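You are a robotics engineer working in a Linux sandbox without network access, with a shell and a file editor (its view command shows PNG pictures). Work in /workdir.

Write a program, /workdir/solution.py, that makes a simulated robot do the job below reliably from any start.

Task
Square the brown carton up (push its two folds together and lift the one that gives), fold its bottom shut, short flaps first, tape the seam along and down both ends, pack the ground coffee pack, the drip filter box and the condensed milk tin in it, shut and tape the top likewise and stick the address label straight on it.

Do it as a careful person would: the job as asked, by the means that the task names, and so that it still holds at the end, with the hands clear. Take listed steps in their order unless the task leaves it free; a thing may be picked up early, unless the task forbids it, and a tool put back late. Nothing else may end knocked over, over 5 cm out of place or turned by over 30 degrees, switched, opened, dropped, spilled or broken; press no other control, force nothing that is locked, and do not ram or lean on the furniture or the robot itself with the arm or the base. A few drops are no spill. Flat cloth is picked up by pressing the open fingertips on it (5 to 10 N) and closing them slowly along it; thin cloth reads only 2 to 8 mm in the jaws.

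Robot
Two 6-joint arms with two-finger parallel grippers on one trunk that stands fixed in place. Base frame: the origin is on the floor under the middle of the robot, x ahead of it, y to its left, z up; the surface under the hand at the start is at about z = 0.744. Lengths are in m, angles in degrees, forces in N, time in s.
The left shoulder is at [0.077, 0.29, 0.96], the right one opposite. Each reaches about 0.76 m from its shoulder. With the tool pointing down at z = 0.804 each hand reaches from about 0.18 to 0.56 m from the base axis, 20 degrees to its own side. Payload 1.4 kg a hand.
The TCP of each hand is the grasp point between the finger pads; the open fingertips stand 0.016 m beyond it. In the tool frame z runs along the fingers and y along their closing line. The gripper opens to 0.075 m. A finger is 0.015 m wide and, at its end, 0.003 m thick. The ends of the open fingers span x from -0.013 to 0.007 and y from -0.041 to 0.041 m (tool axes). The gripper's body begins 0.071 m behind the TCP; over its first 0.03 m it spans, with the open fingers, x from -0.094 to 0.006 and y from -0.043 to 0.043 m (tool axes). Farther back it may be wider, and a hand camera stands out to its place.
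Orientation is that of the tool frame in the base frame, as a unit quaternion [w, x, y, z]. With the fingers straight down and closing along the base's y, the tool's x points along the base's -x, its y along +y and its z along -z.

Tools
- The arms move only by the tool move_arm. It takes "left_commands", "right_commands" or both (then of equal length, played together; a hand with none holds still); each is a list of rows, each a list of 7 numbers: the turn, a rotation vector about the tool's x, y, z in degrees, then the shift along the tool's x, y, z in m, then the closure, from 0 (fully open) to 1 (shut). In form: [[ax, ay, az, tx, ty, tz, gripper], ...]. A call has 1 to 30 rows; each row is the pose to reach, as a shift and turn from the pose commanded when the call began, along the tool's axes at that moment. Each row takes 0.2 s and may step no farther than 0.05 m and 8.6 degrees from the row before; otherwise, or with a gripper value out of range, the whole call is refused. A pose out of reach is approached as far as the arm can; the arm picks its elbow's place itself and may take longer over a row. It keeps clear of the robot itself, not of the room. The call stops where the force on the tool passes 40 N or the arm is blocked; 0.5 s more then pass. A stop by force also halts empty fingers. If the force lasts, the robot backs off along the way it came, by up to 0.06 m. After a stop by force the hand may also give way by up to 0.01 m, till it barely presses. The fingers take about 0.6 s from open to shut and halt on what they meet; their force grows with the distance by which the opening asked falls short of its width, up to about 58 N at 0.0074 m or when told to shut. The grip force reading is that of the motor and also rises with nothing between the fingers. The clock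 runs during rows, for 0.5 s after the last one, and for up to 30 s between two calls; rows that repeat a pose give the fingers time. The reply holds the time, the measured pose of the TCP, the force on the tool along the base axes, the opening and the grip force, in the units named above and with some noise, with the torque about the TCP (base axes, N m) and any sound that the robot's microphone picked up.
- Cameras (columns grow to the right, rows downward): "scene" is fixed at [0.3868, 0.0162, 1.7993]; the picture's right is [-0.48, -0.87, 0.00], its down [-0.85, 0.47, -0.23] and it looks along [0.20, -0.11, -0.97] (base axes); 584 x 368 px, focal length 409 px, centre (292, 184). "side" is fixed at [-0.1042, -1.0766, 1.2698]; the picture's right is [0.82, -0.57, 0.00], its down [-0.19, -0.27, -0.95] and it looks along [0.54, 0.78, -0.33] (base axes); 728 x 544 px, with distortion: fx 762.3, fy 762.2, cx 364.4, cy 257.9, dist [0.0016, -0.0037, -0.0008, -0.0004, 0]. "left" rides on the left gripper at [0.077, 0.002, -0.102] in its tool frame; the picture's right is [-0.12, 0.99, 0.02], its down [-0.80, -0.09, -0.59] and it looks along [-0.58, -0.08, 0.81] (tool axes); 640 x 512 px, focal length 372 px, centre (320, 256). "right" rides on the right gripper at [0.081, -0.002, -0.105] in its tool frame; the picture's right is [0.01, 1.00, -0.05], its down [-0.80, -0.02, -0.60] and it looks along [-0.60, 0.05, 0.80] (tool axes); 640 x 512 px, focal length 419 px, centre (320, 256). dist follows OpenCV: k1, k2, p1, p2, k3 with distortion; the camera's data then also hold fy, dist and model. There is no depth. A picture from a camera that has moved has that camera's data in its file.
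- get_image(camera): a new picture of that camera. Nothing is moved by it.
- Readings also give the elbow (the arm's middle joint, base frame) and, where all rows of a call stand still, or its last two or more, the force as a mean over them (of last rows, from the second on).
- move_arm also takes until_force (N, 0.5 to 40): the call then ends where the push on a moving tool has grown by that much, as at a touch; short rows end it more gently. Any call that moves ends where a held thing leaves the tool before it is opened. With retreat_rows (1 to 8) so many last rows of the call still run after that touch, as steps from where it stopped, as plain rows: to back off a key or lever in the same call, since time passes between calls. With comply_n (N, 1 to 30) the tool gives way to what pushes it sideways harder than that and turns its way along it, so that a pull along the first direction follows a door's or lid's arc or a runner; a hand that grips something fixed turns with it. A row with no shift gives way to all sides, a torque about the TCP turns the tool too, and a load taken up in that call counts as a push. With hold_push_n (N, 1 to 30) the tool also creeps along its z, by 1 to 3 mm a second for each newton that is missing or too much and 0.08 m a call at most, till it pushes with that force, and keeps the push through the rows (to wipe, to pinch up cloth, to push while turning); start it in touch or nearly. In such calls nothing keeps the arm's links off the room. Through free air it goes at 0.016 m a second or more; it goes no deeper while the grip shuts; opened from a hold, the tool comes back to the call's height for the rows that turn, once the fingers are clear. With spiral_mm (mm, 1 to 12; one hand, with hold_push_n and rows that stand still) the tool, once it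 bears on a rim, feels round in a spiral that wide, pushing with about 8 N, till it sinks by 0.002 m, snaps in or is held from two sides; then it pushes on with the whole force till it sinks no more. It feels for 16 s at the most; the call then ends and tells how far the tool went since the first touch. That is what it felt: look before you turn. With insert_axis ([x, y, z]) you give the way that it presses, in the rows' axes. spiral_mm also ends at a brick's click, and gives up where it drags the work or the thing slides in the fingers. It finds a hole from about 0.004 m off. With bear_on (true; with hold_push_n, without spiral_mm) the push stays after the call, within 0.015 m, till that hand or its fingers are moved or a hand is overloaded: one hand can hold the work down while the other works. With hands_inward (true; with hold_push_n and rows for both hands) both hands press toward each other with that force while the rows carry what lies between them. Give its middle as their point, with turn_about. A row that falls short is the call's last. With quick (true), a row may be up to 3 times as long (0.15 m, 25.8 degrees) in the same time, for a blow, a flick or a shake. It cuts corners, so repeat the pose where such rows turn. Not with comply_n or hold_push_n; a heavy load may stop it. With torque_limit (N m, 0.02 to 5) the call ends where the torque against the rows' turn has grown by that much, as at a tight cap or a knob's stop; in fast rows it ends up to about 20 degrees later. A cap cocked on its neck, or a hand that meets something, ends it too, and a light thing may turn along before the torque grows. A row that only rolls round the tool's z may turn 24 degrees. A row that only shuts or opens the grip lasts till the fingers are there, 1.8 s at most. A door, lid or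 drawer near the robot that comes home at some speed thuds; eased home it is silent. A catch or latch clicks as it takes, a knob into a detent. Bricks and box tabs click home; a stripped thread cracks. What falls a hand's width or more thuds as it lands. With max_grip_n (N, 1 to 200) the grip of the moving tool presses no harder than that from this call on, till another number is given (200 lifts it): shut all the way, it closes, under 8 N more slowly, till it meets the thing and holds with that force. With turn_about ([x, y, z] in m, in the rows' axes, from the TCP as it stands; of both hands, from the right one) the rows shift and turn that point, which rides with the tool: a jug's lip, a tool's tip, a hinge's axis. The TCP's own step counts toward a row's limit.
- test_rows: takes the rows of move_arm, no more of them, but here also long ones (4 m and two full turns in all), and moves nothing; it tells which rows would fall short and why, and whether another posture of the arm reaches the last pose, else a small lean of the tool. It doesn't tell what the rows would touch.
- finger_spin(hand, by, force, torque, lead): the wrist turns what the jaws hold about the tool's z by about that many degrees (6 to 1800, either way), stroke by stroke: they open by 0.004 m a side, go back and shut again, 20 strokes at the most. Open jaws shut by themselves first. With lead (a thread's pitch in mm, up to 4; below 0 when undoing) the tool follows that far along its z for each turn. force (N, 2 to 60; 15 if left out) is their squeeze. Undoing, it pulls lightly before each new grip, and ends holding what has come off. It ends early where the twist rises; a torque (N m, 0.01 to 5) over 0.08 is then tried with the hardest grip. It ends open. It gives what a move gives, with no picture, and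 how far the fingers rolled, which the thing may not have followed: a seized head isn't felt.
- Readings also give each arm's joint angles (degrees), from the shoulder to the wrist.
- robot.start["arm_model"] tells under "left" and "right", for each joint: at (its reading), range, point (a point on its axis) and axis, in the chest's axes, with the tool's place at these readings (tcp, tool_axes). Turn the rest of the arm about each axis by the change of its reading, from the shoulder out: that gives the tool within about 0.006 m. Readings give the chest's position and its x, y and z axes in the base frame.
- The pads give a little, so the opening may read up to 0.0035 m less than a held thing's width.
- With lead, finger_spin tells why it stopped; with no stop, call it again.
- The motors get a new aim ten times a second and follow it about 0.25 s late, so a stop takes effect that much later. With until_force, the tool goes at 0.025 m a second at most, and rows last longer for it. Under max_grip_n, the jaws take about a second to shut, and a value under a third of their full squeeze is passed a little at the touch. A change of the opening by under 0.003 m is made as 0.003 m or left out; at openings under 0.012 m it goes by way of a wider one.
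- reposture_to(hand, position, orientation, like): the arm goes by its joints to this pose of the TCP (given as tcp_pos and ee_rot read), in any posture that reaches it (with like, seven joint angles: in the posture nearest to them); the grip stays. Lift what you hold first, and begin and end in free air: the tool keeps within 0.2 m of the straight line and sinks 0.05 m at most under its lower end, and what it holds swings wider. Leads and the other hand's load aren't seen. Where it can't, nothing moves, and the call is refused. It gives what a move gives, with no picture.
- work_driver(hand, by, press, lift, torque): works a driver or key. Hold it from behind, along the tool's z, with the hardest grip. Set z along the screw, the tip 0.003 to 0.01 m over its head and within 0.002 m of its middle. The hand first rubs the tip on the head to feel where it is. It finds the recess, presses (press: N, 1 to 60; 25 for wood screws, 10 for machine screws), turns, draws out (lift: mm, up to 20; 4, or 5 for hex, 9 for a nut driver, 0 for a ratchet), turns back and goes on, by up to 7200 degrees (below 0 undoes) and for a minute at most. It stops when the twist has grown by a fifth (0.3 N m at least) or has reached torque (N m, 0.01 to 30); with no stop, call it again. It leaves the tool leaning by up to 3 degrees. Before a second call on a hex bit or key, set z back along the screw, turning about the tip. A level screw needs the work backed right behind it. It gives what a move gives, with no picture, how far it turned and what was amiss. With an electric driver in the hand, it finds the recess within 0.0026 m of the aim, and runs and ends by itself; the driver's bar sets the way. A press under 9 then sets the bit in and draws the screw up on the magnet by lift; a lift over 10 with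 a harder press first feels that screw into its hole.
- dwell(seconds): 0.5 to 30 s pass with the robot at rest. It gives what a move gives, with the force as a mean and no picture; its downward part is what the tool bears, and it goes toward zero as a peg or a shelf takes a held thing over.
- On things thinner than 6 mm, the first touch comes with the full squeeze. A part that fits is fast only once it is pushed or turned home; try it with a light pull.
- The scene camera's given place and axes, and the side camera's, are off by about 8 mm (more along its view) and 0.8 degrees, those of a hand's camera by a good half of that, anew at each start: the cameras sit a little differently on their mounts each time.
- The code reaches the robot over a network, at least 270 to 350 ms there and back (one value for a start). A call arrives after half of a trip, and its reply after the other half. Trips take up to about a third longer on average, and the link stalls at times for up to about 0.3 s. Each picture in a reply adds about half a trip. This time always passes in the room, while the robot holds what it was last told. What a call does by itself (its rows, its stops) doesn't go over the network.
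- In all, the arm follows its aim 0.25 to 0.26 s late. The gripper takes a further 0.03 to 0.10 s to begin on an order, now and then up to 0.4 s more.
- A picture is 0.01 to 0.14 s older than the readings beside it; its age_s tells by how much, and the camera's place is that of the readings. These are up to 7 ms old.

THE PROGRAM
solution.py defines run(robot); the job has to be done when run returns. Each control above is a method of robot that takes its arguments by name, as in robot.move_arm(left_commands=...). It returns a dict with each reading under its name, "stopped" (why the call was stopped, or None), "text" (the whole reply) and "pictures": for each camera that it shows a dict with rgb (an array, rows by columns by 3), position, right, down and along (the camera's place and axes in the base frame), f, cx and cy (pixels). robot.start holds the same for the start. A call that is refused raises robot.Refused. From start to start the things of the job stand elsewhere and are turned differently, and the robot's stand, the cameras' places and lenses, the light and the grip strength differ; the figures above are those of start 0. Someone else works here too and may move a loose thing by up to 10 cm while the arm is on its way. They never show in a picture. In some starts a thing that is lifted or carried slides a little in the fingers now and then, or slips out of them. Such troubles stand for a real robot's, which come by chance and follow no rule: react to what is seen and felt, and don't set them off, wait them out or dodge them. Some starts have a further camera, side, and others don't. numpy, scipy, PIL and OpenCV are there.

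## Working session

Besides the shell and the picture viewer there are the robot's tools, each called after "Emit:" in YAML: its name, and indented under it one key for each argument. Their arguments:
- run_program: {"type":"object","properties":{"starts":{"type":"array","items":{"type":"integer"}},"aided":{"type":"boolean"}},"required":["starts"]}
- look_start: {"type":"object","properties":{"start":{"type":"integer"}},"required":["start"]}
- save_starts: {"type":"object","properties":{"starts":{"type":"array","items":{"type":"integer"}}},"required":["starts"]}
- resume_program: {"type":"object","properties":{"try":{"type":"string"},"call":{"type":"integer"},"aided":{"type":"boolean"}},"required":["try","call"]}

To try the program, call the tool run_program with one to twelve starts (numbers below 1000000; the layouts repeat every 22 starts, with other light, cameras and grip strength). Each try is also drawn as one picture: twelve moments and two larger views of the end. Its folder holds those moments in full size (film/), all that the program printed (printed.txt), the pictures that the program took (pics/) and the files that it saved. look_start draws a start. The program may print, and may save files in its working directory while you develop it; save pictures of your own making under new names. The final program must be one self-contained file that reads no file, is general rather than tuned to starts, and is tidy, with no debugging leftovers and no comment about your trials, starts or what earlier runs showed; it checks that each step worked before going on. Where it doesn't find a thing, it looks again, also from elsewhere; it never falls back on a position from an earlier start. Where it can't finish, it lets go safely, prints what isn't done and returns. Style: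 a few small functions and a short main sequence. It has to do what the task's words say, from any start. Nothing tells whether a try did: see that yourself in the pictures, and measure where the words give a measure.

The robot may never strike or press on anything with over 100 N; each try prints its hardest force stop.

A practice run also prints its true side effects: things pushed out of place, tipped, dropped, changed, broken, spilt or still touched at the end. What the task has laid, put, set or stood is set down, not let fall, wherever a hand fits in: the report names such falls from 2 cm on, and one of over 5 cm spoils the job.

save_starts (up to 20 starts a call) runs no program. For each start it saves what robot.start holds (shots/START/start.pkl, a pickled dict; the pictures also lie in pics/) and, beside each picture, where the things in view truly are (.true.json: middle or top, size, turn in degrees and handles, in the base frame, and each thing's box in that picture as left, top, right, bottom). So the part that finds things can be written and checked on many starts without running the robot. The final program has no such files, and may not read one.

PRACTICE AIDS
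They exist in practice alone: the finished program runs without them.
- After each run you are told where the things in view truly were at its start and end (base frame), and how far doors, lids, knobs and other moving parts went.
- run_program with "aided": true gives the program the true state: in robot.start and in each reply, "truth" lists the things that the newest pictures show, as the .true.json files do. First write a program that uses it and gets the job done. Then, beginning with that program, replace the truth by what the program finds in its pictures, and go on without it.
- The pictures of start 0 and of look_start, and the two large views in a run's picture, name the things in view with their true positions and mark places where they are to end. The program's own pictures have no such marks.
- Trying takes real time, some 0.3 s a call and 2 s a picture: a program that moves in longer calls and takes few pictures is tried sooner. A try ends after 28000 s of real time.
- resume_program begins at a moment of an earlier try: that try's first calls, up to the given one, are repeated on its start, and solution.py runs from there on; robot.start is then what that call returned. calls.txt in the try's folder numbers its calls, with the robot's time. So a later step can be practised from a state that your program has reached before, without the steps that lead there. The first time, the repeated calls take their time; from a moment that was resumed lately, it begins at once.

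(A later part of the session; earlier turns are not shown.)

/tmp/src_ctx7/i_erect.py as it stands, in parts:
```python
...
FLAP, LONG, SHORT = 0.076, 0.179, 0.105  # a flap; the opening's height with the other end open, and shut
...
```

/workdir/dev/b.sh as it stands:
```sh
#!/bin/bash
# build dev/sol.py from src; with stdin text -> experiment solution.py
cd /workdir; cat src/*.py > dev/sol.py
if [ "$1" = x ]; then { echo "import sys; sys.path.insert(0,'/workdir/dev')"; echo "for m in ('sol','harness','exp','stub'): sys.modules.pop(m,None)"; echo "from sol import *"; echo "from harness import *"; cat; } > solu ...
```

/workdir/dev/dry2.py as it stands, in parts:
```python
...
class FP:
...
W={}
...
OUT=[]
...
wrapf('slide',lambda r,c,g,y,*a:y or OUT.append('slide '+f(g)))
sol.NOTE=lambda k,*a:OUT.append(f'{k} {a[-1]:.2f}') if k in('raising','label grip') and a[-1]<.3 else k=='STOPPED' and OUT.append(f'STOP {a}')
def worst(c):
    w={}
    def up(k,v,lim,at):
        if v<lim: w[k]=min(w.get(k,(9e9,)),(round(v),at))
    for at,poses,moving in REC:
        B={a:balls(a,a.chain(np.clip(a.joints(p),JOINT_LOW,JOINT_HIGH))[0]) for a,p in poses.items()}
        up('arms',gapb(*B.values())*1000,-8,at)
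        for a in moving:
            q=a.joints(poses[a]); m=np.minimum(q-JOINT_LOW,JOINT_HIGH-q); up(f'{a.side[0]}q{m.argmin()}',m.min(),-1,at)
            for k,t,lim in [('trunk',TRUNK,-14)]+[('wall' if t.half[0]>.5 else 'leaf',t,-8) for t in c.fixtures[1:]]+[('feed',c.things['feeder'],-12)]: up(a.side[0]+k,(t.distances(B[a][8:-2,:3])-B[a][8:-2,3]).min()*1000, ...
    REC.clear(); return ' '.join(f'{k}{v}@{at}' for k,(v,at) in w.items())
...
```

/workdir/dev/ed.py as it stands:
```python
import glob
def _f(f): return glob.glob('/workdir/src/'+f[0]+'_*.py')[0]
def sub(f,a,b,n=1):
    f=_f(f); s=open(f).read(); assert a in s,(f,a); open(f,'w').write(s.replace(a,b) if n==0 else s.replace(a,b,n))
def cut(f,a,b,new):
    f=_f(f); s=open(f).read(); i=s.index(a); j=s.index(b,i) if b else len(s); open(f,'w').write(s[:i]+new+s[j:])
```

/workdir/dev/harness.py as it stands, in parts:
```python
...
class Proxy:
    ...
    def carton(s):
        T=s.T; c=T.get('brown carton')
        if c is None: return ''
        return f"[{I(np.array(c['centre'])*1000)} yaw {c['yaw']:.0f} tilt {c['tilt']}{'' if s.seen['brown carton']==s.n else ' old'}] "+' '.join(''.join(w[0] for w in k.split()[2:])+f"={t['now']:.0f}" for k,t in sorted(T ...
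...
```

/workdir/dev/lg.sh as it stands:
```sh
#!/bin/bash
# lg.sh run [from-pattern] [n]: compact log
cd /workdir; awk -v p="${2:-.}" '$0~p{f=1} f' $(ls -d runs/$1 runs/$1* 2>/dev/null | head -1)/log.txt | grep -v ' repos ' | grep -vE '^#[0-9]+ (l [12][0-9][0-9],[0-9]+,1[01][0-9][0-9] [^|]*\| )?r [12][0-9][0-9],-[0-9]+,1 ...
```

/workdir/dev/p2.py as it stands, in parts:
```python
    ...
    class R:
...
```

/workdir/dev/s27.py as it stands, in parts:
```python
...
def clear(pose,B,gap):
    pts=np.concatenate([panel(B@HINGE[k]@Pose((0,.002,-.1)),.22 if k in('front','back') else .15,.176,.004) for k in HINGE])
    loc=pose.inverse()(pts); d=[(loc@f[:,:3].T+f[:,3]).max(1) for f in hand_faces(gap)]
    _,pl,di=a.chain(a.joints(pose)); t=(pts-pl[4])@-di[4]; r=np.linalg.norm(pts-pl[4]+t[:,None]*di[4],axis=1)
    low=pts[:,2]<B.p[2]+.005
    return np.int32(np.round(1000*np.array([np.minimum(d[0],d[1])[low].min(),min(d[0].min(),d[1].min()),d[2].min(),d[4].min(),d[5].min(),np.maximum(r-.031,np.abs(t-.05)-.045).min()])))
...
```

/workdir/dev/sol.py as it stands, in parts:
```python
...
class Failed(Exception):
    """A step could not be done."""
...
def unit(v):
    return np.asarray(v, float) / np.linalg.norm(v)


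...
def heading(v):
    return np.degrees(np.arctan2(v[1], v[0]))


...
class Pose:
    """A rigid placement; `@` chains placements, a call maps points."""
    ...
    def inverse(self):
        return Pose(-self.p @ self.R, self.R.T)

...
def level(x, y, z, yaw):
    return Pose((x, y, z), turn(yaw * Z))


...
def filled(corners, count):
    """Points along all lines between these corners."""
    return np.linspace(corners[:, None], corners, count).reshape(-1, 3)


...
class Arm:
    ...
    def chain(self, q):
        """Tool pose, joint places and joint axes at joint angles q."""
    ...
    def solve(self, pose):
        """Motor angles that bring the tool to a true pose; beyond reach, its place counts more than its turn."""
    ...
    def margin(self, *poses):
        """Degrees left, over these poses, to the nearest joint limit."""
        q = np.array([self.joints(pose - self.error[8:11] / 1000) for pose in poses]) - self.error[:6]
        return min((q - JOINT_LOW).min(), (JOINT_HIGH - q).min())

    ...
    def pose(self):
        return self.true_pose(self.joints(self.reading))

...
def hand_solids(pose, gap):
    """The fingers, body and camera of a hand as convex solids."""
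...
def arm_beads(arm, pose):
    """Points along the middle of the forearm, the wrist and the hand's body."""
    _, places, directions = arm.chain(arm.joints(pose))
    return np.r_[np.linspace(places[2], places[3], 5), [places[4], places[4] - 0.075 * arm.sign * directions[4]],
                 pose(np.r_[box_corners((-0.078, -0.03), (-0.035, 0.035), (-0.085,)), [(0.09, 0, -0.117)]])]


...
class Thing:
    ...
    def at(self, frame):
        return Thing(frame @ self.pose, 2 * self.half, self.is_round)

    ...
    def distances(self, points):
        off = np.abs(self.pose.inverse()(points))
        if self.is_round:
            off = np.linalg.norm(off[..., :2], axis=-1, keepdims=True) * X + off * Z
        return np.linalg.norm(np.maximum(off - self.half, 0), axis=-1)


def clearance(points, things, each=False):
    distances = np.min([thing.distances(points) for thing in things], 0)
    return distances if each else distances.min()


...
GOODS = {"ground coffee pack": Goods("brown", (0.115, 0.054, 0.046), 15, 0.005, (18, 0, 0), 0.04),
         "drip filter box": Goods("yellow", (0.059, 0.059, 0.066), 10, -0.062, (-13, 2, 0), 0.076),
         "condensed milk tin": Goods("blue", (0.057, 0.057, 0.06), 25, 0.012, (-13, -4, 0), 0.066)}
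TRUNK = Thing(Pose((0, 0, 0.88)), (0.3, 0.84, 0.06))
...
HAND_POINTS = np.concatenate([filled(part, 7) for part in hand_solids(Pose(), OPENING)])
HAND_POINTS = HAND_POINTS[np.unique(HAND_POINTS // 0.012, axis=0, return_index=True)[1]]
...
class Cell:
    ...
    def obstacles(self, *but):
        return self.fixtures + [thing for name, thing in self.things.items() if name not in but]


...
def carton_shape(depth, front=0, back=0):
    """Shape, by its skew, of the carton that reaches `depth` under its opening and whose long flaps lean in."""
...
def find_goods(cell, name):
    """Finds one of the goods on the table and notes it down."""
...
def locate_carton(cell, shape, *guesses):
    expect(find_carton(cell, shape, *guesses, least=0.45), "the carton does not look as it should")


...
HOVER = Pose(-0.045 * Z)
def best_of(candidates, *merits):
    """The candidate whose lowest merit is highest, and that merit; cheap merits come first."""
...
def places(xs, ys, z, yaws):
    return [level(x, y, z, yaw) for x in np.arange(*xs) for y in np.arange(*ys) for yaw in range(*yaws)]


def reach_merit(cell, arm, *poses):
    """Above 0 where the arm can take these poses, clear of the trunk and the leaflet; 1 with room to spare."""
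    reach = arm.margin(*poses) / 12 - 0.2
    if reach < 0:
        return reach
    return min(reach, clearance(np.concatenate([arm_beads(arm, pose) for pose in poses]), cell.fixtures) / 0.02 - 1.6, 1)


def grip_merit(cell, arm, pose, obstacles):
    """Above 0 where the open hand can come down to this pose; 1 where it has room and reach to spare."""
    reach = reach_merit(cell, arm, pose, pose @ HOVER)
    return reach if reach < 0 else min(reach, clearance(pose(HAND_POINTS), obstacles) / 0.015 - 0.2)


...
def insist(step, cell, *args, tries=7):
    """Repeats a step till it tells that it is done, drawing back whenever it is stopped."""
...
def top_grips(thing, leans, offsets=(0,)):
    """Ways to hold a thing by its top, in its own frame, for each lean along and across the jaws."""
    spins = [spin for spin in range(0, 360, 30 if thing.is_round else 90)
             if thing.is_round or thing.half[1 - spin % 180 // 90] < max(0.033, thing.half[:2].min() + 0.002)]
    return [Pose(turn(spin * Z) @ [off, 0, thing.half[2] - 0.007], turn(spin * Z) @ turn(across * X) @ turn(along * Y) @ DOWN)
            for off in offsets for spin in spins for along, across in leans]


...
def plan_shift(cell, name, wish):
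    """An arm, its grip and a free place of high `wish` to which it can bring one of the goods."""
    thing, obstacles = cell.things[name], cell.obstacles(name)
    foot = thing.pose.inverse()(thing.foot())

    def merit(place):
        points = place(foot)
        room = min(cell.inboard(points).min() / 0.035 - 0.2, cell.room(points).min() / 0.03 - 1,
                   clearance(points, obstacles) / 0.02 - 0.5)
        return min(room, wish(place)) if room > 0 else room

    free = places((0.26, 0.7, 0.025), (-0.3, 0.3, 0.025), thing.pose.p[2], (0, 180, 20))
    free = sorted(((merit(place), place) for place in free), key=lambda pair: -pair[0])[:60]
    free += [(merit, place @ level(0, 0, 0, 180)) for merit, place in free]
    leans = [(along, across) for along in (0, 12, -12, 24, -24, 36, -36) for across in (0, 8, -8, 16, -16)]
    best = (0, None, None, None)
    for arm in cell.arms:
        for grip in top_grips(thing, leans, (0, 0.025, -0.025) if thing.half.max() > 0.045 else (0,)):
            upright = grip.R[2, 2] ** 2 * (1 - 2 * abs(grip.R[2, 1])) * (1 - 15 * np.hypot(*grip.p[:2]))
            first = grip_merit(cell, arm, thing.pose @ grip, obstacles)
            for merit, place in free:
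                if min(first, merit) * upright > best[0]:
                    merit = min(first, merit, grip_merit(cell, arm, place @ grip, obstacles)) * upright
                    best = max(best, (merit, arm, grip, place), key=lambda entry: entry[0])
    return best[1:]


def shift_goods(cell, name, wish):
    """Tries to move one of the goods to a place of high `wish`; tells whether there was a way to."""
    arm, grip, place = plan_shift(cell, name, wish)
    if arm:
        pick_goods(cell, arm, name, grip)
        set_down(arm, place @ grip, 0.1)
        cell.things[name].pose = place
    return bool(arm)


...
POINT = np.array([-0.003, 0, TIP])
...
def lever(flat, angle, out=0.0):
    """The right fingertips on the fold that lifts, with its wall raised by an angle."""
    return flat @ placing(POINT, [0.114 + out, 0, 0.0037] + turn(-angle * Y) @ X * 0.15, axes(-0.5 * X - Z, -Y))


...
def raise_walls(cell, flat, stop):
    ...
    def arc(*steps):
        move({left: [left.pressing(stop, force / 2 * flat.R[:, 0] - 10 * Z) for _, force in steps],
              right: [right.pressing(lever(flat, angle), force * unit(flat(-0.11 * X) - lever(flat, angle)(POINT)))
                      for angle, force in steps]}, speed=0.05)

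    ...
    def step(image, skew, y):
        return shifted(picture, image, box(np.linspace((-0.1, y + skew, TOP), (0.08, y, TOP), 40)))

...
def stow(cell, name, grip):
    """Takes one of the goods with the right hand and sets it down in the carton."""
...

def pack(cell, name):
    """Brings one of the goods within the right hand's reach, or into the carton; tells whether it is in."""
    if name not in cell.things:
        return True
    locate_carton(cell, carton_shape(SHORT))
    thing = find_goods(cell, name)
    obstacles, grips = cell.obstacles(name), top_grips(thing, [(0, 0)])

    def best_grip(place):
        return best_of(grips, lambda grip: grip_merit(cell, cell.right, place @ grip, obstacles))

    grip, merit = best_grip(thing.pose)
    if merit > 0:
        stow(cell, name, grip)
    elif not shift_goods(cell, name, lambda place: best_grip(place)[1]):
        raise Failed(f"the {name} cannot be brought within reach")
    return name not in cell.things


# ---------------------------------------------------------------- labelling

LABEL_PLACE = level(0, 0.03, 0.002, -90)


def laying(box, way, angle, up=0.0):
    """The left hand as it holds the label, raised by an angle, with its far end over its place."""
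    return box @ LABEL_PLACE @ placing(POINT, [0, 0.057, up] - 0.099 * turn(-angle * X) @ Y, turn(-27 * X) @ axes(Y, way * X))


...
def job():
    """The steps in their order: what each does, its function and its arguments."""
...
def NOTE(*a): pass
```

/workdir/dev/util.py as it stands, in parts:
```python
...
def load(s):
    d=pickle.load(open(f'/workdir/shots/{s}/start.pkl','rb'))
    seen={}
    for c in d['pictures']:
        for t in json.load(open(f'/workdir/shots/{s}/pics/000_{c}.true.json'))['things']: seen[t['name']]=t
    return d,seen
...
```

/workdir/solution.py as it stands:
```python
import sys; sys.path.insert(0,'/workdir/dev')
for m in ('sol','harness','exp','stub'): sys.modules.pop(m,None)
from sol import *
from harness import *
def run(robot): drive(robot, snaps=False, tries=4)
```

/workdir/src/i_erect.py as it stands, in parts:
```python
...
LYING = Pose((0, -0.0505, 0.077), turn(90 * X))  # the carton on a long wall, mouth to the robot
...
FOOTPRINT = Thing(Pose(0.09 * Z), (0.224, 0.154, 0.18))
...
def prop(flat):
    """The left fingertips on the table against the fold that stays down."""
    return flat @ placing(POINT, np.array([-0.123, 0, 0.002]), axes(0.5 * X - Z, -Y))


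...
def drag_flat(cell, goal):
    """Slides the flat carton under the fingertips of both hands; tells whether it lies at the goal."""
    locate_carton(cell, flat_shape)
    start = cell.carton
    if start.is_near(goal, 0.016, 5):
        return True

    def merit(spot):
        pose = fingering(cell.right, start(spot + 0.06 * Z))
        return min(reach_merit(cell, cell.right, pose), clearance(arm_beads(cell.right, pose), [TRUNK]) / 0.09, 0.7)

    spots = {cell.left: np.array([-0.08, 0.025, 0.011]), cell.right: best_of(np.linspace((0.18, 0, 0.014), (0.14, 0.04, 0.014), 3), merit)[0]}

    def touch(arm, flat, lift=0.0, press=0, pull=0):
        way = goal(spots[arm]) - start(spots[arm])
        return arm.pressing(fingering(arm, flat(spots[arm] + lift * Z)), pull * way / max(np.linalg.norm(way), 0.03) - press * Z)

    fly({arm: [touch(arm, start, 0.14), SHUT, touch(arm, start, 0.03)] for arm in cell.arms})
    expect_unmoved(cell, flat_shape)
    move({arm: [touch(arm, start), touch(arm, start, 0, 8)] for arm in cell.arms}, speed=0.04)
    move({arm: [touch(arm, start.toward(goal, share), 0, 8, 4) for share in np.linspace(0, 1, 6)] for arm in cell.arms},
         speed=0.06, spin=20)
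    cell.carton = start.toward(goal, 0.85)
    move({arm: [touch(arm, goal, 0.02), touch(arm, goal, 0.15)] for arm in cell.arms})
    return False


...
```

```bash
cd /workdir/dev && diff src_086/i_erect.py ../src/i_erect.py; cat > k1.py <<'E'
from p2 import *
import sol
for r,n,name in (('087_start57','end','condensed milk tin'),('087_start123','end','drip filter box')):
    c=pickle.loads(pickle.load(open(f'/workdir/runs/{r}/st/state_{n}.pkl','rb'))['cell'])
    th=c.things[name]; obs=c.obstacles(name); print(r,I(th.pose.p*1000),'feeder',I(c.things['feeder'].pose.p*1000),I(c.left.error[8:11]))
    leans=[(a,b) for a in (0,12,-12,24,-24,36,-36,46,-46) for b in (0,8,-8,16,-16)]
    for arm in c.arms:
        L=[]
        for g in top_grips(th,leans):
            P=th.pose@g
            L.append((round(grip_merit(c,arm,P,obs),2),round(arm.margin(P,P@HOVER),1),round(clearance(P(HAND_POINTS),obs)*1000),round(np.degrees(np.arccos(-g.R[2,2]))),round(np.degrees(np.arcsin(g.R[2,1])))))
        print(arm.side,sorted(L)[::-1][:5], '\n   clear:',sorted([l for l in L if l[2]>1],key=lambda l:-l[1])[:4])
E
OMP_NUM_THREADS=1 python3 k1.py | sed 's/np.float64//g'
```

```text
67,68c67,68
<     def handy(flat):
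<         return 1 - 5 * np.linalg.norm(flat.p[:2] - [0.41, -0.1]) - abs(heading(flat.R[:, 0]) + 88) / 80
---
>     def handy(flat, in_the_way=0):
>         return 0.3 + (0.7 - 3.5 * np.linalg.norm(flat.p[:2] - [0.41, -0.1]) - abs(heading(flat.R[:, 0]) + 88) / 115) / (1 + in_the_way)
77c77
<         return min(handy(flat) / (1 + in_the_way), *(clearance(feet[name], zones) / 0.02 for name in ("feeder", "gun")))
---
>         return min(handy(flat, in_the_way), *(clearance(feet[name], zones) / 0.02 for name in ("feeder", "gun")))
81c81
<                    lambda flat: reach_merit(cell, cell.right, lever(flat, 0, 0.02), lever(flat, 90, -0.02), lever(flat, 135, -0.03)),
---
>                    lambda flat: reach_merit(cell, cell.right, lever(flat, 0, 0.02) - 0.02 * X, lever(flat, 90, -0.02), lever(flat, 135, -0.03)),
087_start57 645,-51,765 feeder 623,-171,776 12,3,5
left [((-0.15), (4.9), 1, 48, -16), ((-0.2), (14.8), 0, 48, 16), ((-0.2), (13.2), 0, 48, -16), ((-0.2), (7.0), 0, 47, -8), ((-0.2), (6.1), 0, 47, 8)] 
   clear: [((-0.65), (-5.4), 4, 48, 16), ((-0.72), (-6.3), 11, 39, -16), ((-0.82), (-7.5), 9, 48, -16), ((-1.03), (-9.9), 8, 47, -8)]
right [((-0.1), (17.8), 2, 39, -16), ((-0.15), (23.9), 1, 48, -16), ((-0.2), (39.1), 0, 48, -16), ((-0.2), (38.0), 0, 48, 16), ((-0.2), (35.3), 0, 47, 8)] 
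   clear: [((-0.1), (17.8), 2, 39, -16), ((-0.68), (-5.8), 7, 20, 16), ((-1.75), (-18.6), 5, 39, -16), ((-1.83), (-19.5), 13, 29, -16)]
087_start123 638,58,771 feeder 619,-167,775 -3,-4,1
left [((0.33), (22.4), 8, 47, 8), ((0.27), (11.3), 7, 48, 16), ((0.15), (30.7), 5, 46, 0), ((-0.15), (14.7), 1, 37, -8), ((-0.2), (43.2), 0, 48, -16)] 
   clear: [((0.15), (30.7), 5, 46, 0), ((0.33), (22.4), 8, 47, 8), ((0.27), (11.3), 7, 48, 16), ((-0.58), (-4.6), 8, 36, 0)]
right [((-0.23), (-0.4), 7, 48, 16), ((-1.71), (-18.1), 8, 47, 8), ((-2.25), (-24.6), 5, 46, 0), ((-2.36), (-25.9), 6, 39, 16), ((-2.37), (-26.0), 0, 48, 16)] 
   clear: [((-0.23), (-0.4), 7, 48, 16), ((-1.71), (-18.1), 8, 47, 8), ((-2.25), (-24.6), 5, 46, 0), ((-2.36), (-25.9), 6, 39, 16)]
```

```bash
cd /workdir && for s in 145 13; do W=170 dev/lg.sh 086_start$s "MARK room" 12; done; W=170 dev/lg.sh 086_start35 "MARK room" 18
```

```text
MARK room 160
  SEEN carton 359,-124 -166 2 q=0.48 err 81,71,-8/-49 [407,-93,737 yaw -117 tilt 0] lw=2
  SEEN carton 408,-98 -115 0 q=0.95 err 0,2,-56/2 [407,-93,737 yaw -117 tilt 0] lw=2
#169 l 459,21,784 d=-3,0,0/1 F=-4,2,0 g=0 | r 280,-353,785 d=-3,1,1/1 F=0,0,2 g=0
  CLOSE -1,2 0 q=0.96
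#172 l 461,20,774 d=-4,-11,39/4 F=-2,1,2 g=0 | r 281,-353,775 d=-1,5,25/2 F=0,0,2 g=0 right OOR: row 2 (row 2: the arm would meet the robot's body; short by 0.003 m and 0
  NOTE STOPPED square_up a pose was out of reach
#173 r 275,-374,933 d=3,-2,-2/2 F=0,1,-2 g=0
#174 l 472,38,929 d=3,0,-5/0 F=2,-1,-2 g=0
#175 r 262,-392,1094 d=-2,-2,-2/0 F=0,1,-1 g=0
#176 l 476,58,1091 d=3,-2,-3/1 F=-1,0,-1 g=0
#177 l 190,167,1075 d=0,0,-5/1 F=1,1,2 g=74 | r 192,-236,1069 d=0,-3,-2/0 F=-1,-1,-2 g=74
MARK room 154
  SEEN carton 378,-111 -154 3 q=0.43 err 38,71,7/-39 [384,-123,737 yaw -115 tilt 0] lw=2
  SEEN carton 401,-109 -114 0 q=0.96 err -1,0,-56/1 [384,-123,737 yaw -115 tilt 0] lw=2
#163 l 443,12,784 d=-7,1,0/2 F=-3,1,2 g=0 | r 279,-365,787 d=-5,4,2/1 F=1,0,2 g=0
  CLOSE -1,0 1 q=0.99
#165 l 448,10,779 d=-4,-13,44/4 F=-7,4,1 g=0 | r 284,-369,782 d=0,6,32/2 F=-1,1,2 g=0 right OOR: row 1 (row 1: the arm would meet the robot's body; short by 0.005 m and 0
  NOTE STOPPED square_up a pose was out of reach
#166 r 278,-389,942 d=3,-1,0/2 F=0,0,-1 g=0
#167 l 459,28,937 d=2,0,-2/1 F=0,-1,-2 g=0
#168 r 266,-407,1101 d=-1,-1,-2/0 F=1,1,-2 g=0
#169 l 461,51,1097 d=1,0,-1/1 F=1,-1,-1 g=0
  SEEN carton 381,-112 -156 2 q=0.43 err 37,71,5/-41 [384,-123,737 yaw -115 tilt 0] lw=2
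MARK room 168
  SEEN carton 363,-110 -114 3 q=0.41 err 9,71,-3/-2 [401,-118,737 yaw -112 tilt 0] lw=2
  SEEN carton 407,-122 -112 0 q=0.96 err 2,0,-56/0 [401,-118,737 yaw -112 tilt 0] lw=2
#177 l 448,2,785 d=-6,3,1/2 F=-6,4,1 g=0 | r 292,-383,787 d=-5,2,4/1 F=0,0,3 g=0
  CLOSE 0,1 0 q=0.98
#180 l 453,3,745 d=-3,-8,11/3 F=1,1,13 g=0 | r 295,-386,752 d=-2,4,3/1 F=0,-3,11 g=0
#181 r 309,-353,762 d=-1,0,-1/0 F=2,-3,-2 g=0
#182 r 310,-351,762 d=-1,-2,-1/1 F=-1,-5,-1 g=0
#183 r 310,-351,761 d=-2,-5,-2/2 F=-1,-7,-1 g=0
#184 l 449,-2,745 d=11,19,5/4 F=6,16,19 g=0 | r 311,-346,761 d=-12,-41,-23/15 F=-10,-22,5 g=0
#185 l 451,2,744 d=1,0,13/2 F=7,4,18 g=0 | r 324,-320,850 d=-4,-12,-6/5 F=-1,-4,-1 g=0
  NOTE span 0.349
#186 l 452,4,744 d=-2,-9,15/4 F=-1,2,17 g=0 | r 359,-228,904 d=-3,-2,-1/1 F=-4,-2,1 g=0
#187 r 362,-220,903 d=0,4,6/2 F=-4,-3,10 g=0
#188 l 484,67,944 d=5,-1,0/1 F=-6,2,-2 g=0
#189 l 247,290,1122 d=2,1,1/1 F=-1,0,1 g=0
#191 r 408,-102,852 d=-1,6,13/3 F=-4,-9,21 g=0
#192 r 367,-214,944 d=0,0,-1/0 F=0,1,-2 g=0
```

```bash
cd /workdir/dev && cat > k2.py <<'E'
from p2 import *
import sol
def tr(arm,pose): return clearance(arm_beads(arm,arm.chain(arm.solve(pose))[0]),[TRUNK])
import glob
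for r in sorted(glob.glob('/workdir/runs/08[2356]_start*')):
    try: c=pickle.loads(pickle.load(open(f'{r}/st/state_room.pkl','rb'))['cell'])
    except Exception: continue
    v=[tr(c.right,lever(c.carton@Pose(a*Y),0,0.014))*1000 for a in (0,.01,.02,.03)]
    if v[0]<70: print(r[-12:],int(r.split('start')[1])%22,I(c.carton.p*1000),round(heading(c.carton.R[:,0])),I(v),'OOR' if 'square_up a pose' in open(r+'/log.txt').read() else '')
E
OMP_NUM_THREADS=1 python3 k2.py
```

```text
/082_start70 4 423,-124,741 -115 38,47,56,66 
/082_start78 12 418,-67,737 -117 38,47,56,65 
083_start100 12 433,-62,737 -112 60,69,79,88 
083_start101 13 399,-89,737 -113 34,43,52,62 
083_start123 13 400,-107,738 -113 35,44,53,62 
085_start142 10 432,-62,736 -114 66,75,84,93 
086_start123 13 397,-106,738 -115 26,35,44,53 OOR
/086_start13 13 400,-109,738 -114 7,16,25,34 OOR
086_start145 13 408,-98,738 -115 21,30,39,48 OOR
086_start167 13 398,-109,738 -113 25,34,43,52 OOR
/086_start35 13 407,-122,737 -112 33,42,51,60 
/086_start57 13 406,-99,738 -116 28,37,46,55 OOR
```

```bash
cd /workdir/dev && cp src_086/i_erect.py ../src/i_erect.py && python3 - <<'E'
from ed import *
sub('i','''    locate_carton(cell, flat_shape)
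    flat, along = cell.carton, cell.carton.R[:, 0]
    stop, beside = prop(flat), lever(flat, 0, 0.014) - 0.002 * Z
''','''    locate_carton(cell, flat_shape)
    flat = max((cell.carton @ Pose(aside * Y) for aside in (0, 0.01, 0.02, 0.03)),
               key=lambda line: min(trunk_room(right, lever(line, 0, 0.014)), 0.04))
    along, stop, beside = flat.R[:, 0], prop(flat), lever(flat, 0, 0.014) - 0.002 * Z
''')
sub('i','''        return min(reach_merit(cell, cell.right, pose), clearance(arm_beads(cell.right, pose), [TRUNK]) / 0.09, 0.7)
''','''        return min(reach_merit(cell, cell.right, pose), trunk_room(cell.right, pose) / 0.09, 0.7)
''')
sub('h','''def grip_merit(''','''def trunk_room(arm, pose):
    """How far the arm, as its motors read it, stays from the trunk."""
    return clearance(arm_beads(arm, arm.chain(arm.solve(pose))[0]), [TRUNK])


def grip_merit(''')
sub('h','''    thing, obstacles = cell.things[name], cell.obstacles(name)
    foot = thing.pose.inverse()(thing.foot())

    def merit(place):''','''    thing, obstacles = cell.things[name], cell.obstacles(name)
    foot, later = thing.pose.inverse()(thing.foot()), [*obstacles, FOOTPRINT.at(cell.stations["pack"])]

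    def merit(place):''')
sub('h','''            first = grip_merit(cell, arm, thing.pose @ grip, obstacles)
''','''            first = grip_merit(cell, arm, thing.pose @ grip, obstacles) + 0.15
''')
sub('h','''grip_merit(cell, arm, place @ grip, obstacles)) * upright''','''grip_merit(cell, arm, place @ grip, later)) * upright''')
cut('l','def pack(',None,'''def pack(cell, name):
    """Brings one of the goods into the carton or within the right hand's reach, or frees it; tells whether it is in."""
    if name not in cell.things:
        return True
    locate_carton(cell, carton_shape(SHORT))
    others = [other for other in GOODS if other != name and other in cell.things]
    for other in others:
        with suppress(Failed):
            find_goods(cell, other)
    thing = find_goods(cell, name)
    obstacles, grips = cell.obstacles(name), top_grips(thing, [(0, 0)])
    others.sort(key=lambda other: thing.distances(cell.things[other].pose.p))

    def best_grip(place):
        return best_of(grips, lambda grip: grip_merit(cell, cell.right, place @ grip, obstacles))

    def apart(place):
        return clearance(place.p, [thing, cell.things["carton"]]) / 0.2

    grip, merit = best_grip(thing.pose)
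    if merit > 0:
        stow(cell, name, grip)
    elif not (shift_goods(cell, name, lambda place: best_grip(place)[1]) or any(shift_goods(cell, other, apart) for other in others)):
        raise Failed(f"the {name} cannot be brought within reach")
    return name not in cell.things


''')
E
./b.sh; cat > k3.py <<'E'
"""dry run from the real 'seen' states of runs"""
import dry2,sys,glob,pickle
from dry2 import *
def go2(r):
    c=pickle.loads(pickle.load(open(f'/workdir/runs/{r}/st/state_seen.pkl','rb'))['cell']); OUT.clear(); t=time.time()
    for a in c.arms: a.pair=c.arms; a.resync=lambda:None
    for n,(_,step,*args) in list(zip(NAMES,sol.job()))[1:10]:
      try:
        if n=='tube': W['no']=1; step(c,*args); c.carton=c.carton@Pose(-.04*X)@LYING
        elif n in('inverted','upright'): step(c,*args); c.carton=c.stations[args[0]]+args[1]*Z
        elif n=='lying': c.carton=c.stations['tip']@Pose(.024*Y)@LYING
        elif n=='bottom': pass
        else: insist(step,c,*args)
      except Failed as e: OUT.append(f'FAILED {e}')
      w=worst(c)
      if w: OUT.append(f'[{n}: {w}]')
    return f'{r} L{int(r.split("start")[1])%22} ({time.time()-t:.0f}s) '+'; '.join(OUT)
if __name__=='__main__':
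    from multiprocessing import Pool
    for r in Pool(2).map(go2,sys.argv[1:]): print(r)
E
OMP_NUM_THREADS=1 python3 k3.py 087_start{13,35,57,101,123,145,167,100} 082_start78
```

```text
087_start13 L13 (21s) rest 150,-650,-30 m0.68; flat 410,-100,-112 m0.23; grou:l535,175,100; cond:l610,175,100; [tube: lq2-13@square_up:1390]; raising -0.61; grou:l310,-75,40; drip:l360,-25,40; [drip: lq2-3@set_down:1125]; cond:l335,-50,0
087_start35 L13 (22s) rest 150,-625,-130 m0.65; flat 410,-100,-112 m0.23; grou:l535,150,160; cond:l535,225,80; [tube: lq2-6@square_up:1390]; raising -0.18; grou:l360,-25,40; drip:l360,-50,40; [drip: lq2-14@pick:1093]; cond:l360,-50,20
087_start57 L13 (21s) rest 150,-625,-130 m0.65; flat 410,-100,-112 m0.23; grou:l535,150,160; cond:r635,-50,-20; [tube: lq2-7@square_up:1390]; raising -0.25; grou:l385,0,40; drip:l360,-50,60; [drip: lq2-7@set_down:1125]; cond:r385,0,60
087_start101 L13 (23s) rest 150,-625,-130 m0.66; flat 410,-80,-112 m0.20; grou:l535,175,140; cond:r685,-275,0; raising -0.11; [upright: ltrunk-29@pinch:1441]; grou:l360,-25,40; drip:l360,-25,40; cond:r335,-50,40
087_start123 L13 (20s) rest 150,-650,-130 m0.65; flat 410,-100,-112 m0.23; grou:l510,175,180; cond:l610,150,-20; raising -0.23; grou:l360,-25,40; drip:l360,-25,40; cond:l335,-50,160
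087_start145 L13 (20s) rest 150,-675,-30 m0.68; flat 410,-100,-112 m0.23; grou:l535,175,120; cond:l460,150,-80; [room: lq2-2@let_go:1116]; [tube: lq2-7@raise_walls:1430]; raising -0.03; grou:l335,-50,40; drip:l310,-75,60; [drip: lq2-14@set_down:1125]; cond:l335,-50,40
087_start167 L13 (20s) rest 150,-675,-30 m0.67; flat 410,-100,-112 m0.23; grou:l510,175,180; cond:l610,150,-20; raising -0.19; grou:l335,-50,40; drip:l360,-25,40; cond:l335,-50,160
087_start100 L12 (21s) rest 175,-525,20 m0.72; flat 410,-60,-112 m0.13; grou:l585,175,-40; drip:l610,250,-40; cond:r685,-175,-20; [room: lq2-8@pick:1093 rq2-5@let_go:1116]; raising 0.18; raising -0.00; grou:l360,-50,40; [coffee: lq2-4@pick:1093]; drip:l360,-50,140; cond:r410,0,0; [tin: rq2-3@set_down:1125]
082_start78 L12 (18s) rest 150,-525,20 m0.71; flat 410,-80,-112 m0.15; grou:l560,175,0; drip:l660,125,140; cond:l610,250,80; raising -0.69; grou:l385,-25,20; drip:l360,-50,140; cond:l385,-25,0
```

```bash
cd /workdir/dev && python3 - <<'E'
from ed import *
cut('h','''    free = places((0.26, 0.7, 0.025)''','def shift_goods','''    free = places((0.26, 0.7, 0.025), (-0.2, 0.3, 0.025), thing.pose.p[2], (0, 180, 20))
    free = sorted(((merit(place), place) for place in free), key=lambda pair: -pair[0])[:180]
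    free += [(merit, place @ level(0, 0, 0, 180)) for merit, place in free]
    leans = [(along, across) for across in (0, 8, -8, 16, -16) for along in (0, 12, -12, 24, -24, 36, -36)]
    best = (0, None, None, None)
    for arm in cell.arms:
        for grip in top_grips(thing, leans, (0, 0.025, -0.025) if thing.half.max() > 0.045 else (0,)):
            upright = grip.R[2, 2] ** 2 * (1 - 2 * abs(grip.R[2, 1])) * (1 - 15 * np.hypot(*grip.p[:2]))
            first = grip_merit(cell, arm, thing.pose @ grip, obstacles) + 0.15
            for merit, place in free:
                if min(first, merit) * upright > best[0]:
                    merit = min(first, merit, grip_merit(cell, arm, place @ grip, later)) * upright
                    best = max(best, (merit, arm, grip, place), key=lambda entry: entry[0])
    NOTE("shift", name[:4], best[1] and best[1].side, best[1] and (1000 * best[3].p[:2]).round(), float(best[0]))
    return best[1:]


''')
sub('h','for off in offsets for spin in spins for along, across in leans]','for off in offsets for along, across in leans for spin in spins]')
E
./b.sh; sed -i "s/sol.NOTE=lambda k,\*a:OUT.append(f'{k} {a\[-1\]:.2f}') if k in('raising','label grip') and a\[-1\]<.3/sol.NOTE=lambda k,*a:OUT.append(f'm{a[-1]:.2f}') if k=='shift' else OUT.append(f'{k} {a[-1]:.2f}') if k in('raising','label grip') and a[-1]<.3/" dry2.py;  OMP_NUM_THREADS=1 python3 k3.py 087_start{13,35,57,101,123,145,167,100} 082_start78 | sed 's/\[[a-z]*: [lr]q2[^]]*\]; //g'
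```

```text
087_start13 L13 (20s) rest 150,-650,-30 m0.68; flat 410,-100,-112 m0.23; m0.99; grou:l535,175,100; m0.42; cond:l610,175,100; raising -0.61; m0.24; grou:l310,-75,40; m0.27; drip:l335,-50,20; m0.65; cond:l335,-50,0
087_start35 L13 (20s) rest 150,-625,-130 m0.65; flat 410,-100,-112 m0.23; m0.96; grou:l535,150,160; m0.19; cond:l535,225,80; raising -0.18; m0.56; grou:l360,-25,40; m0.46; drip:l335,-50,20; m0.55; cond:l360,-50,20
087_start57 L13 (20s) rest 150,-625,-130 m0.65; flat 410,-100,-112 m0.23; m0.83; grou:l535,150,160; m0.10; cond:r635,-50,-20; raising -0.25; m0.90; grou:l385,0,40; m0.46; drip:l360,-50,60; m0.23; cond:r385,0,60
087_start101 L13 (21s) rest 150,-625,-130 m0.66; flat 410,-80,-112 m0.20; m0.92; grou:l535,175,140; m0.10; cond:l635,150,80; raising -0.11; [upright: ltrunk-29@pinch:1442]; m0.96; grou:l360,-25,40; m0.46; drip:l335,-50,20; m0.40; cond:l360,-25,60
087_start123 L13 (18s) rest 150,-650,-130 m0.65; flat 410,-100,-112 m0.23; m0.39; grou:l510,175,180; m0.30; cond:l610,150,-20; raising -0.23; m0.83; grou:l360,-25,40; m0.46; drip:l360,-25,40; m0.40; cond:l335,-50,160
087_start145 L13 (18s) rest 150,-675,-30 m0.68; flat 410,-100,-112 m0.23; m0.99; grou:l535,175,120; m0.30; cond:l460,150,-80; raising -0.03; m0.34; grou:l335,-50,40; m0.46; drip:l310,-75,60; m1.00; cond:l335,-50,40
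087_start167 L13 (18s) rest 150,-675,-30 m0.67; flat 410,-100,-112 m0.23; m0.43; grou:l510,175,180; m0.33; cond:l610,150,-20; raising -0.19; m0.83; grou:l335,-50,40; m0.41; drip:l360,-25,40; m0.57; cond:l335,-50,160
087_start100 L12 (19s) rest 175,-525,20 m0.72; flat 410,-60,-112 m0.13; m0.33; grou:l585,175,-40; m0.29; drip:l610,250,-40; m0.26; cond:r685,-175,-20; raising 0.18; raising -0.00; m0.29; grou:l360,-50,40; m0.65; drip:l360,-50,140; m0.36; cond:r410,0,0; [tin: rq2-3@set_down:1125]
082_start78 L12 (16s) rest 150,-525,20 m0.71; flat 410,-80,-112 m0.15; m0.31; grou:l560,175,0; m0.35; drip:l660,125,140; m0.33; cond:l610,250,80; raising -0.69; m0.60; grou:l385,-25,20; m0.42; drip:l360,-50,140; m0.65; cond:l385,-25,0
```

```bash
cd /workdir/dev && python3 - <<'E'
from ed import *
sub('i','''    along, stop, beside = flat.R[:, 0], prop(flat), lever(flat, 0, 0.014) - 0.002 * Z
''','''    along, stop, beside = flat.R[:, 0], prop(cell.carton), lever(flat, 0, 0.014) - 0.002 * Z
''')
sub('i','force * unit(flat(-0.11 * X) - lever(flat, angle)(POINT))','force * unit(cell.carton(-0.11 * X) - lever(flat, angle)(POINT))')
s=open('dry2.py').read()
s=s.replace("""            for k,t,lim in [('trunk'""","""            if at.split(':')[0] in ('square_up','arc','raise_walls','drag_flat','stand_up','pinch','slide','shove','tip_over'):
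                for g in GOODS:
                    if g in c.things: up(a.side[0]+g[:4],c.things[g].distances(poses[a](SH)).min()*1000,22,at)
            for k,t,lim in [('trunk'""").replace("def worst(c):","SH=np.concatenate([filled(p,7) for p in hand_solids(Pose(),0)])\ndef worst(c):")
open('dry2.py','w').write(s)
E
./b.sh; OMP_NUM_THREADS=1 python3 k3.py 087_start{13,35,57,101,123,145,167,100} 082_start{70,73,75,77,78,79,81,82,83,85,86,87} 085_start{136,137,142,143,146,147,148,149,150,159} | sed 's/[lr]q2[^] ]* *//g; s/\[[a-z]*: \];//g; s/rest [^;]*; //; s/m[01].[0-9][0-9]; //g'
```

```text
087_start13 L13 (19s) flat 410,-100,-112 grou:l535,175,100; cond:l610,175,100; [tube: lgrou20@arc:1420]; raising -0.61; grou:l310,-75,40; drip:l335,-50,20;  cond:l335,-50,0
087_start35 L13 (20s) flat 410,-100,-112 grou:l535,150,160; cond:l535,225,80; [tube: ldrip19@raise_walls:1431]; raising -0.18; grou:l360,-25,40; drip:l335,-50,20;  cond:l360,-50,20
087_start57 L13 (19s) flat 410,-100,-112 grou:l535,150,160; cond:r635,-50,-20;  raising -0.25; grou:l385,0,40; drip:l360,-50,60;  cond:r385,0,60
087_start101 L13 (20s) flat 410,-80,-112 grou:l535,175,140; cond:l635,150,80; [tube: ldrip15@square_up:1393]; raising -0.11; [upright: ltrunk-29@pinch:1442]; grou:l360,-25,40; drip:l335,-50,20; cond:l360,-25,60
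087_start123 L13 (18s) flat 410,-100,-112 grou:l510,175,180; cond:l610,150,-20; [tube: ldrip12@raise_walls:1431]; raising -0.23; grou:l360,-25,40; drip:l360,-25,40; cond:l335,-50,160
087_start145 L13 (18s) flat 410,-100,-112 grou:l535,175,120; cond:l460,150,-80;  [tube: ldrip18@raise_walls:1431 lcond13@arc:1420]; raising -0.03; grou:l335,-50,40; drip:l310,-75,60;  cond:l335,-50,40
087_start167 L13 (18s) flat 410,-100,-112 grou:l510,175,180; cond:l610,150,-20; [tube: ldrip19@arc:1420]; raising -0.19; grou:l335,-50,40; drip:l360,-25,40; cond:l335,-50,160
087_start100 L12 (20s) flat 410,-60,-112 grou:l585,175,-40; drip:l610,250,-40; cond:r685,-175,-20;  raising 0.18; raising -0.00; grou:l360,-50,40;  drip:l360,-50,140; cond:r410,0,0; [tin: ]
082_start70 L4 (16s) flat 410,-120,-112 drip:l435,175,60; [room: lgrou15@drag_flat:1374]; [tube: lfeed-16@arc:1420]; drip:l335,-75,20; cond:l335,-75,0
082_start73 L7 (13s) flat 450,-120,-88 grou:l460,275,-120; grou:l435,0,80; drip:l460,0,140; cond:l460,-50,0
082_start75 L9 (15s) flat 430,-160,-104 [room: lgrou15@drag_flat:1375]; grou:l385,-50,60; drip:l360,-25,80; cond:l385,-50,0
082_start77 L11 (15s) flat 470,-120,-88 drip:l535,275,160; grou:l410,-25,60; drip:l410,-25,120; cond:l410,-50,40
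082_start78 L12 (17s) flat 410,-80,-112 grou:l560,175,0; drip:l660,125,140; cond:l610,250,80; raising -0.69; grou:l385,-25,20; drip:l360,-50,140; cond:l385,-25,0
082_start79 L13 (19s) flat 410,-100,-112 grou:l535,150,160; cond:l535,225,160; [tube: ldrip18@raise_walls:1431]; raising -0.28; [upright: lq3-2@pinch:1442]; grou:l360,-25,40; drip:l335,-50,20;  cond:l360,-25,120
082_start81 L15 (14s) flat 430,-100,-112 [room: lgrou14@drag_flat:1374];  grou:l385,0,80; drip:l385,-25,100; [drip: lq3-2@set_down:1126]; cond:l385,0,160
082_start82 L16 (13s) flat 430,-180,-104 [room: lcond0@drag_flat:1374]; [tube: lcond0@arc:1420]; grou:l460,-50,0;  drip:l435,-25,-140; cond:l435,-25,40; [tin: lq3-2@set_down:1126 ]
082_start83 L17 (14s) flat 430,-160,-104 [room: ldrip0@drag_flat:1374 lgrou22@drag_flat:1375]; [tube: ldrip0@arc:1420]; grou:l385,-50,40; drip:l360,-25,80; cond:l385,-50,20
082_start85 L19 (9s) flat 450,-100,-96 [room: lcond0@drag_flat:1375]; [tube: lcond9@arc:1420]; grou:l385,0,100; drip:l385,-50,20; [tin: ]
082_start86 L20 (14s) flat 450,-100,-104 grou:l335,-25,100; drip:l335,-50,0; cond:l335,-50,0
082_start87 L21 (14s) flat 430,-180,-104  grou:l435,-50,40; drip:l410,-50,140; cond:l410,-50,40
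085_start136 L4 (15s) flat 450,-140,-96 drip:l435,150,80; [room: lgrou16@drag_flat:1374]; [tube: lfeed-15@arc:1420 ldrip20@arc:1420]; drip:l335,-75,20; cond:l335,-75,0
085_start137 L5 (13s) flat 430,-180,-104 grou:l585,150,40;  [tube: ldrip7@square_up:1393 lcond0@arc:1420]; grou:l460,-50,-80; drip:l435,-50,20; cond:l410,-50,140; [tin: ]
085_start142 L10 (17s) flat 430,-60,-112 [room: ldrip0@drag_flat:1375]; [tube: ldrip22@arc:1420]; grou:l335,-25,60; drip:l310,50,0; cond:l310,50,0
085_start143 L11 (14s) flat 470,-120,-88 drip:l535,275,160; grou:l410,0,-100; drip:l410,-25,120; cond:l410,-50,40
085_start146 L14 (13s) flat 430,-200,-104 [room: ldrip15@drag_flat:1374]; [tube: ldrip0@arc:1420 lgrou17@arc:1420];  grou:l435,0,-100; [coffee: lq3-4@survey:706 ]; drip:l435,-25,0;  cond:l460,0,140; [tin: ]
085_start147 L15 (14s) flat 430,-120,-112 [room: lgrou12@drag_flat:1374];  grou:l385,0,80; drip:l385,-25,0; cond:l410,-25,120; [tin: lq3-4@pick:1093]
085_start148 L16 (14s) flat 430,-140,-104 cond:l410,150,0; grou:l435,-25,40; drip:l410,-25,40; cond:l410,-50,40
085_start149 L17 (13s) flat 430,-160,-104 [room: ldrip0@drag_flat:1374 lgrou22@drag_flat:1375]; [tube: ldrip0@arc:1420]; grou:l385,-50,60; drip:l385,-50,20; cond:l385,-50,20
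085_start150 L18 (14s) flat 430,-180,-104   grou:l410,0,60; [coffee: rq3-3@pick:1093 ]; drip:l410,-50,40; [drip: rq3-2@stow:1838]; cond:l410,-50,0; [tin: ]
085_start159 L5 (16s) flat 430,-140,-104 grou:l585,150,20; cond:l610,250,140; [tube: ldrip0@arc:1420]; raising 0.18; grou:l435,-25,40;  drip:l410,-50,0; cond:l410,-75,20
```

```bash
cd /workdir/dev && sed -i 's/^def go2(r):/sol.Arm.pressing=lambda s,p,*a:p\ndef go2(r):/; s/\[1:10\]/[1:int(__import__("os").environ.get("N",10))]/' k3.py && N=4 OMP_NUM_THREADS=1 python3 k3.py 087_start{13,35,123,145,100} 082_start{70,73,75,77,78,81,82,83,85,86,87} 085_start{136,137,142,146,147,148,149,150,159} 083_start{88,89} 087_start3 | sed 's/[lr]q2[^] ]* *//g; s/\[[a-z]*: \];//g; s/rest [^;]*; //; s/m[01].[0-9][0-9]; //g' | grep -E "l(grou|drip|cond)"; sed -n 1372,1377p sol.py | cut -c1-120
```

```text
087_start35 L13 (10s) flat 410,-100,-112 grou:l535,150,160; cond:l535,225,80; [tube: ldrip21@arc:1420]
087_start123 L13 (9s) flat 410,-100,-112 grou:l510,175,180; cond:l610,150,-20; [tube: ldrip14@arc:1420]
087_start145 L13 (8s) flat 410,-100,-112 grou:l535,175,120; cond:l460,150,-80;  [tube: ldrip20@arc:1420]
082_start82 L16 (5s) flat 430,-180,-104 [room: lcond2@drag_flat:1374]; [tube: ]
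082_start83 L17 (6s) flat 430,-160,-104 [room: ldrip2@drag_flat:1374]; [tube: ldrip17@arc:1420]
082_start85 L19 (5s) flat 450,-100,-96 [room: lcond5@drag_flat:1375]
085_start137 L5 (6s) flat 430,-180,-104 grou:l585,150,40;  [tube: ldrip7@arc:1420 lcond20@arc:1420]
085_start142 L10 (6s) flat 430,-60,-112 [room: ldrip7@drag_flat:1375]; [tube: ]
085_start146 L14 (6s) flat 430,-200,-104 [room: ldrip21@drag_flat:1374]; [tube: ldrip4@arc:1420]; [inverted: ]
085_start149 L17 (6s) flat 430,-160,-104 [room: ldrip2@drag_flat:1374]; [tube: ldrip13@arc:1420]
085_start159 L5 (9s) flat 430,-140,-104 grou:l585,150,20; cond:l610,250,140; [tube: ldrip0@arc:1420]
083_start88 L0 (6s) flat 450,-120,-88 drip:l460,250,100;  [tube: lgrou13@arc:1420]
087_start3 L3 (6s) flat 430,-160,-104 [room: ldrip0@drag_flat:1375 ];  [inverted: ]
    fly({arm: [touch(arm, start, 0.14), SHUT, touch(arm, start, 0.03)] for arm in cell.arms})
    expect_unmoved(cell, flat_shape)
    move({arm: [touch(arm, start), touch(arm, start, 0, 8)] for arm in cell.arms}, speed=0.04)
    move({arm: [touch(arm, start.toward(goal, share), 0, 8, 4) for share in np.linspace(0, 1, 6)] for arm in cell.arms},
         speed=0.06, spin=20)
    cell.carton = start.toward(goal, 0.85)
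```

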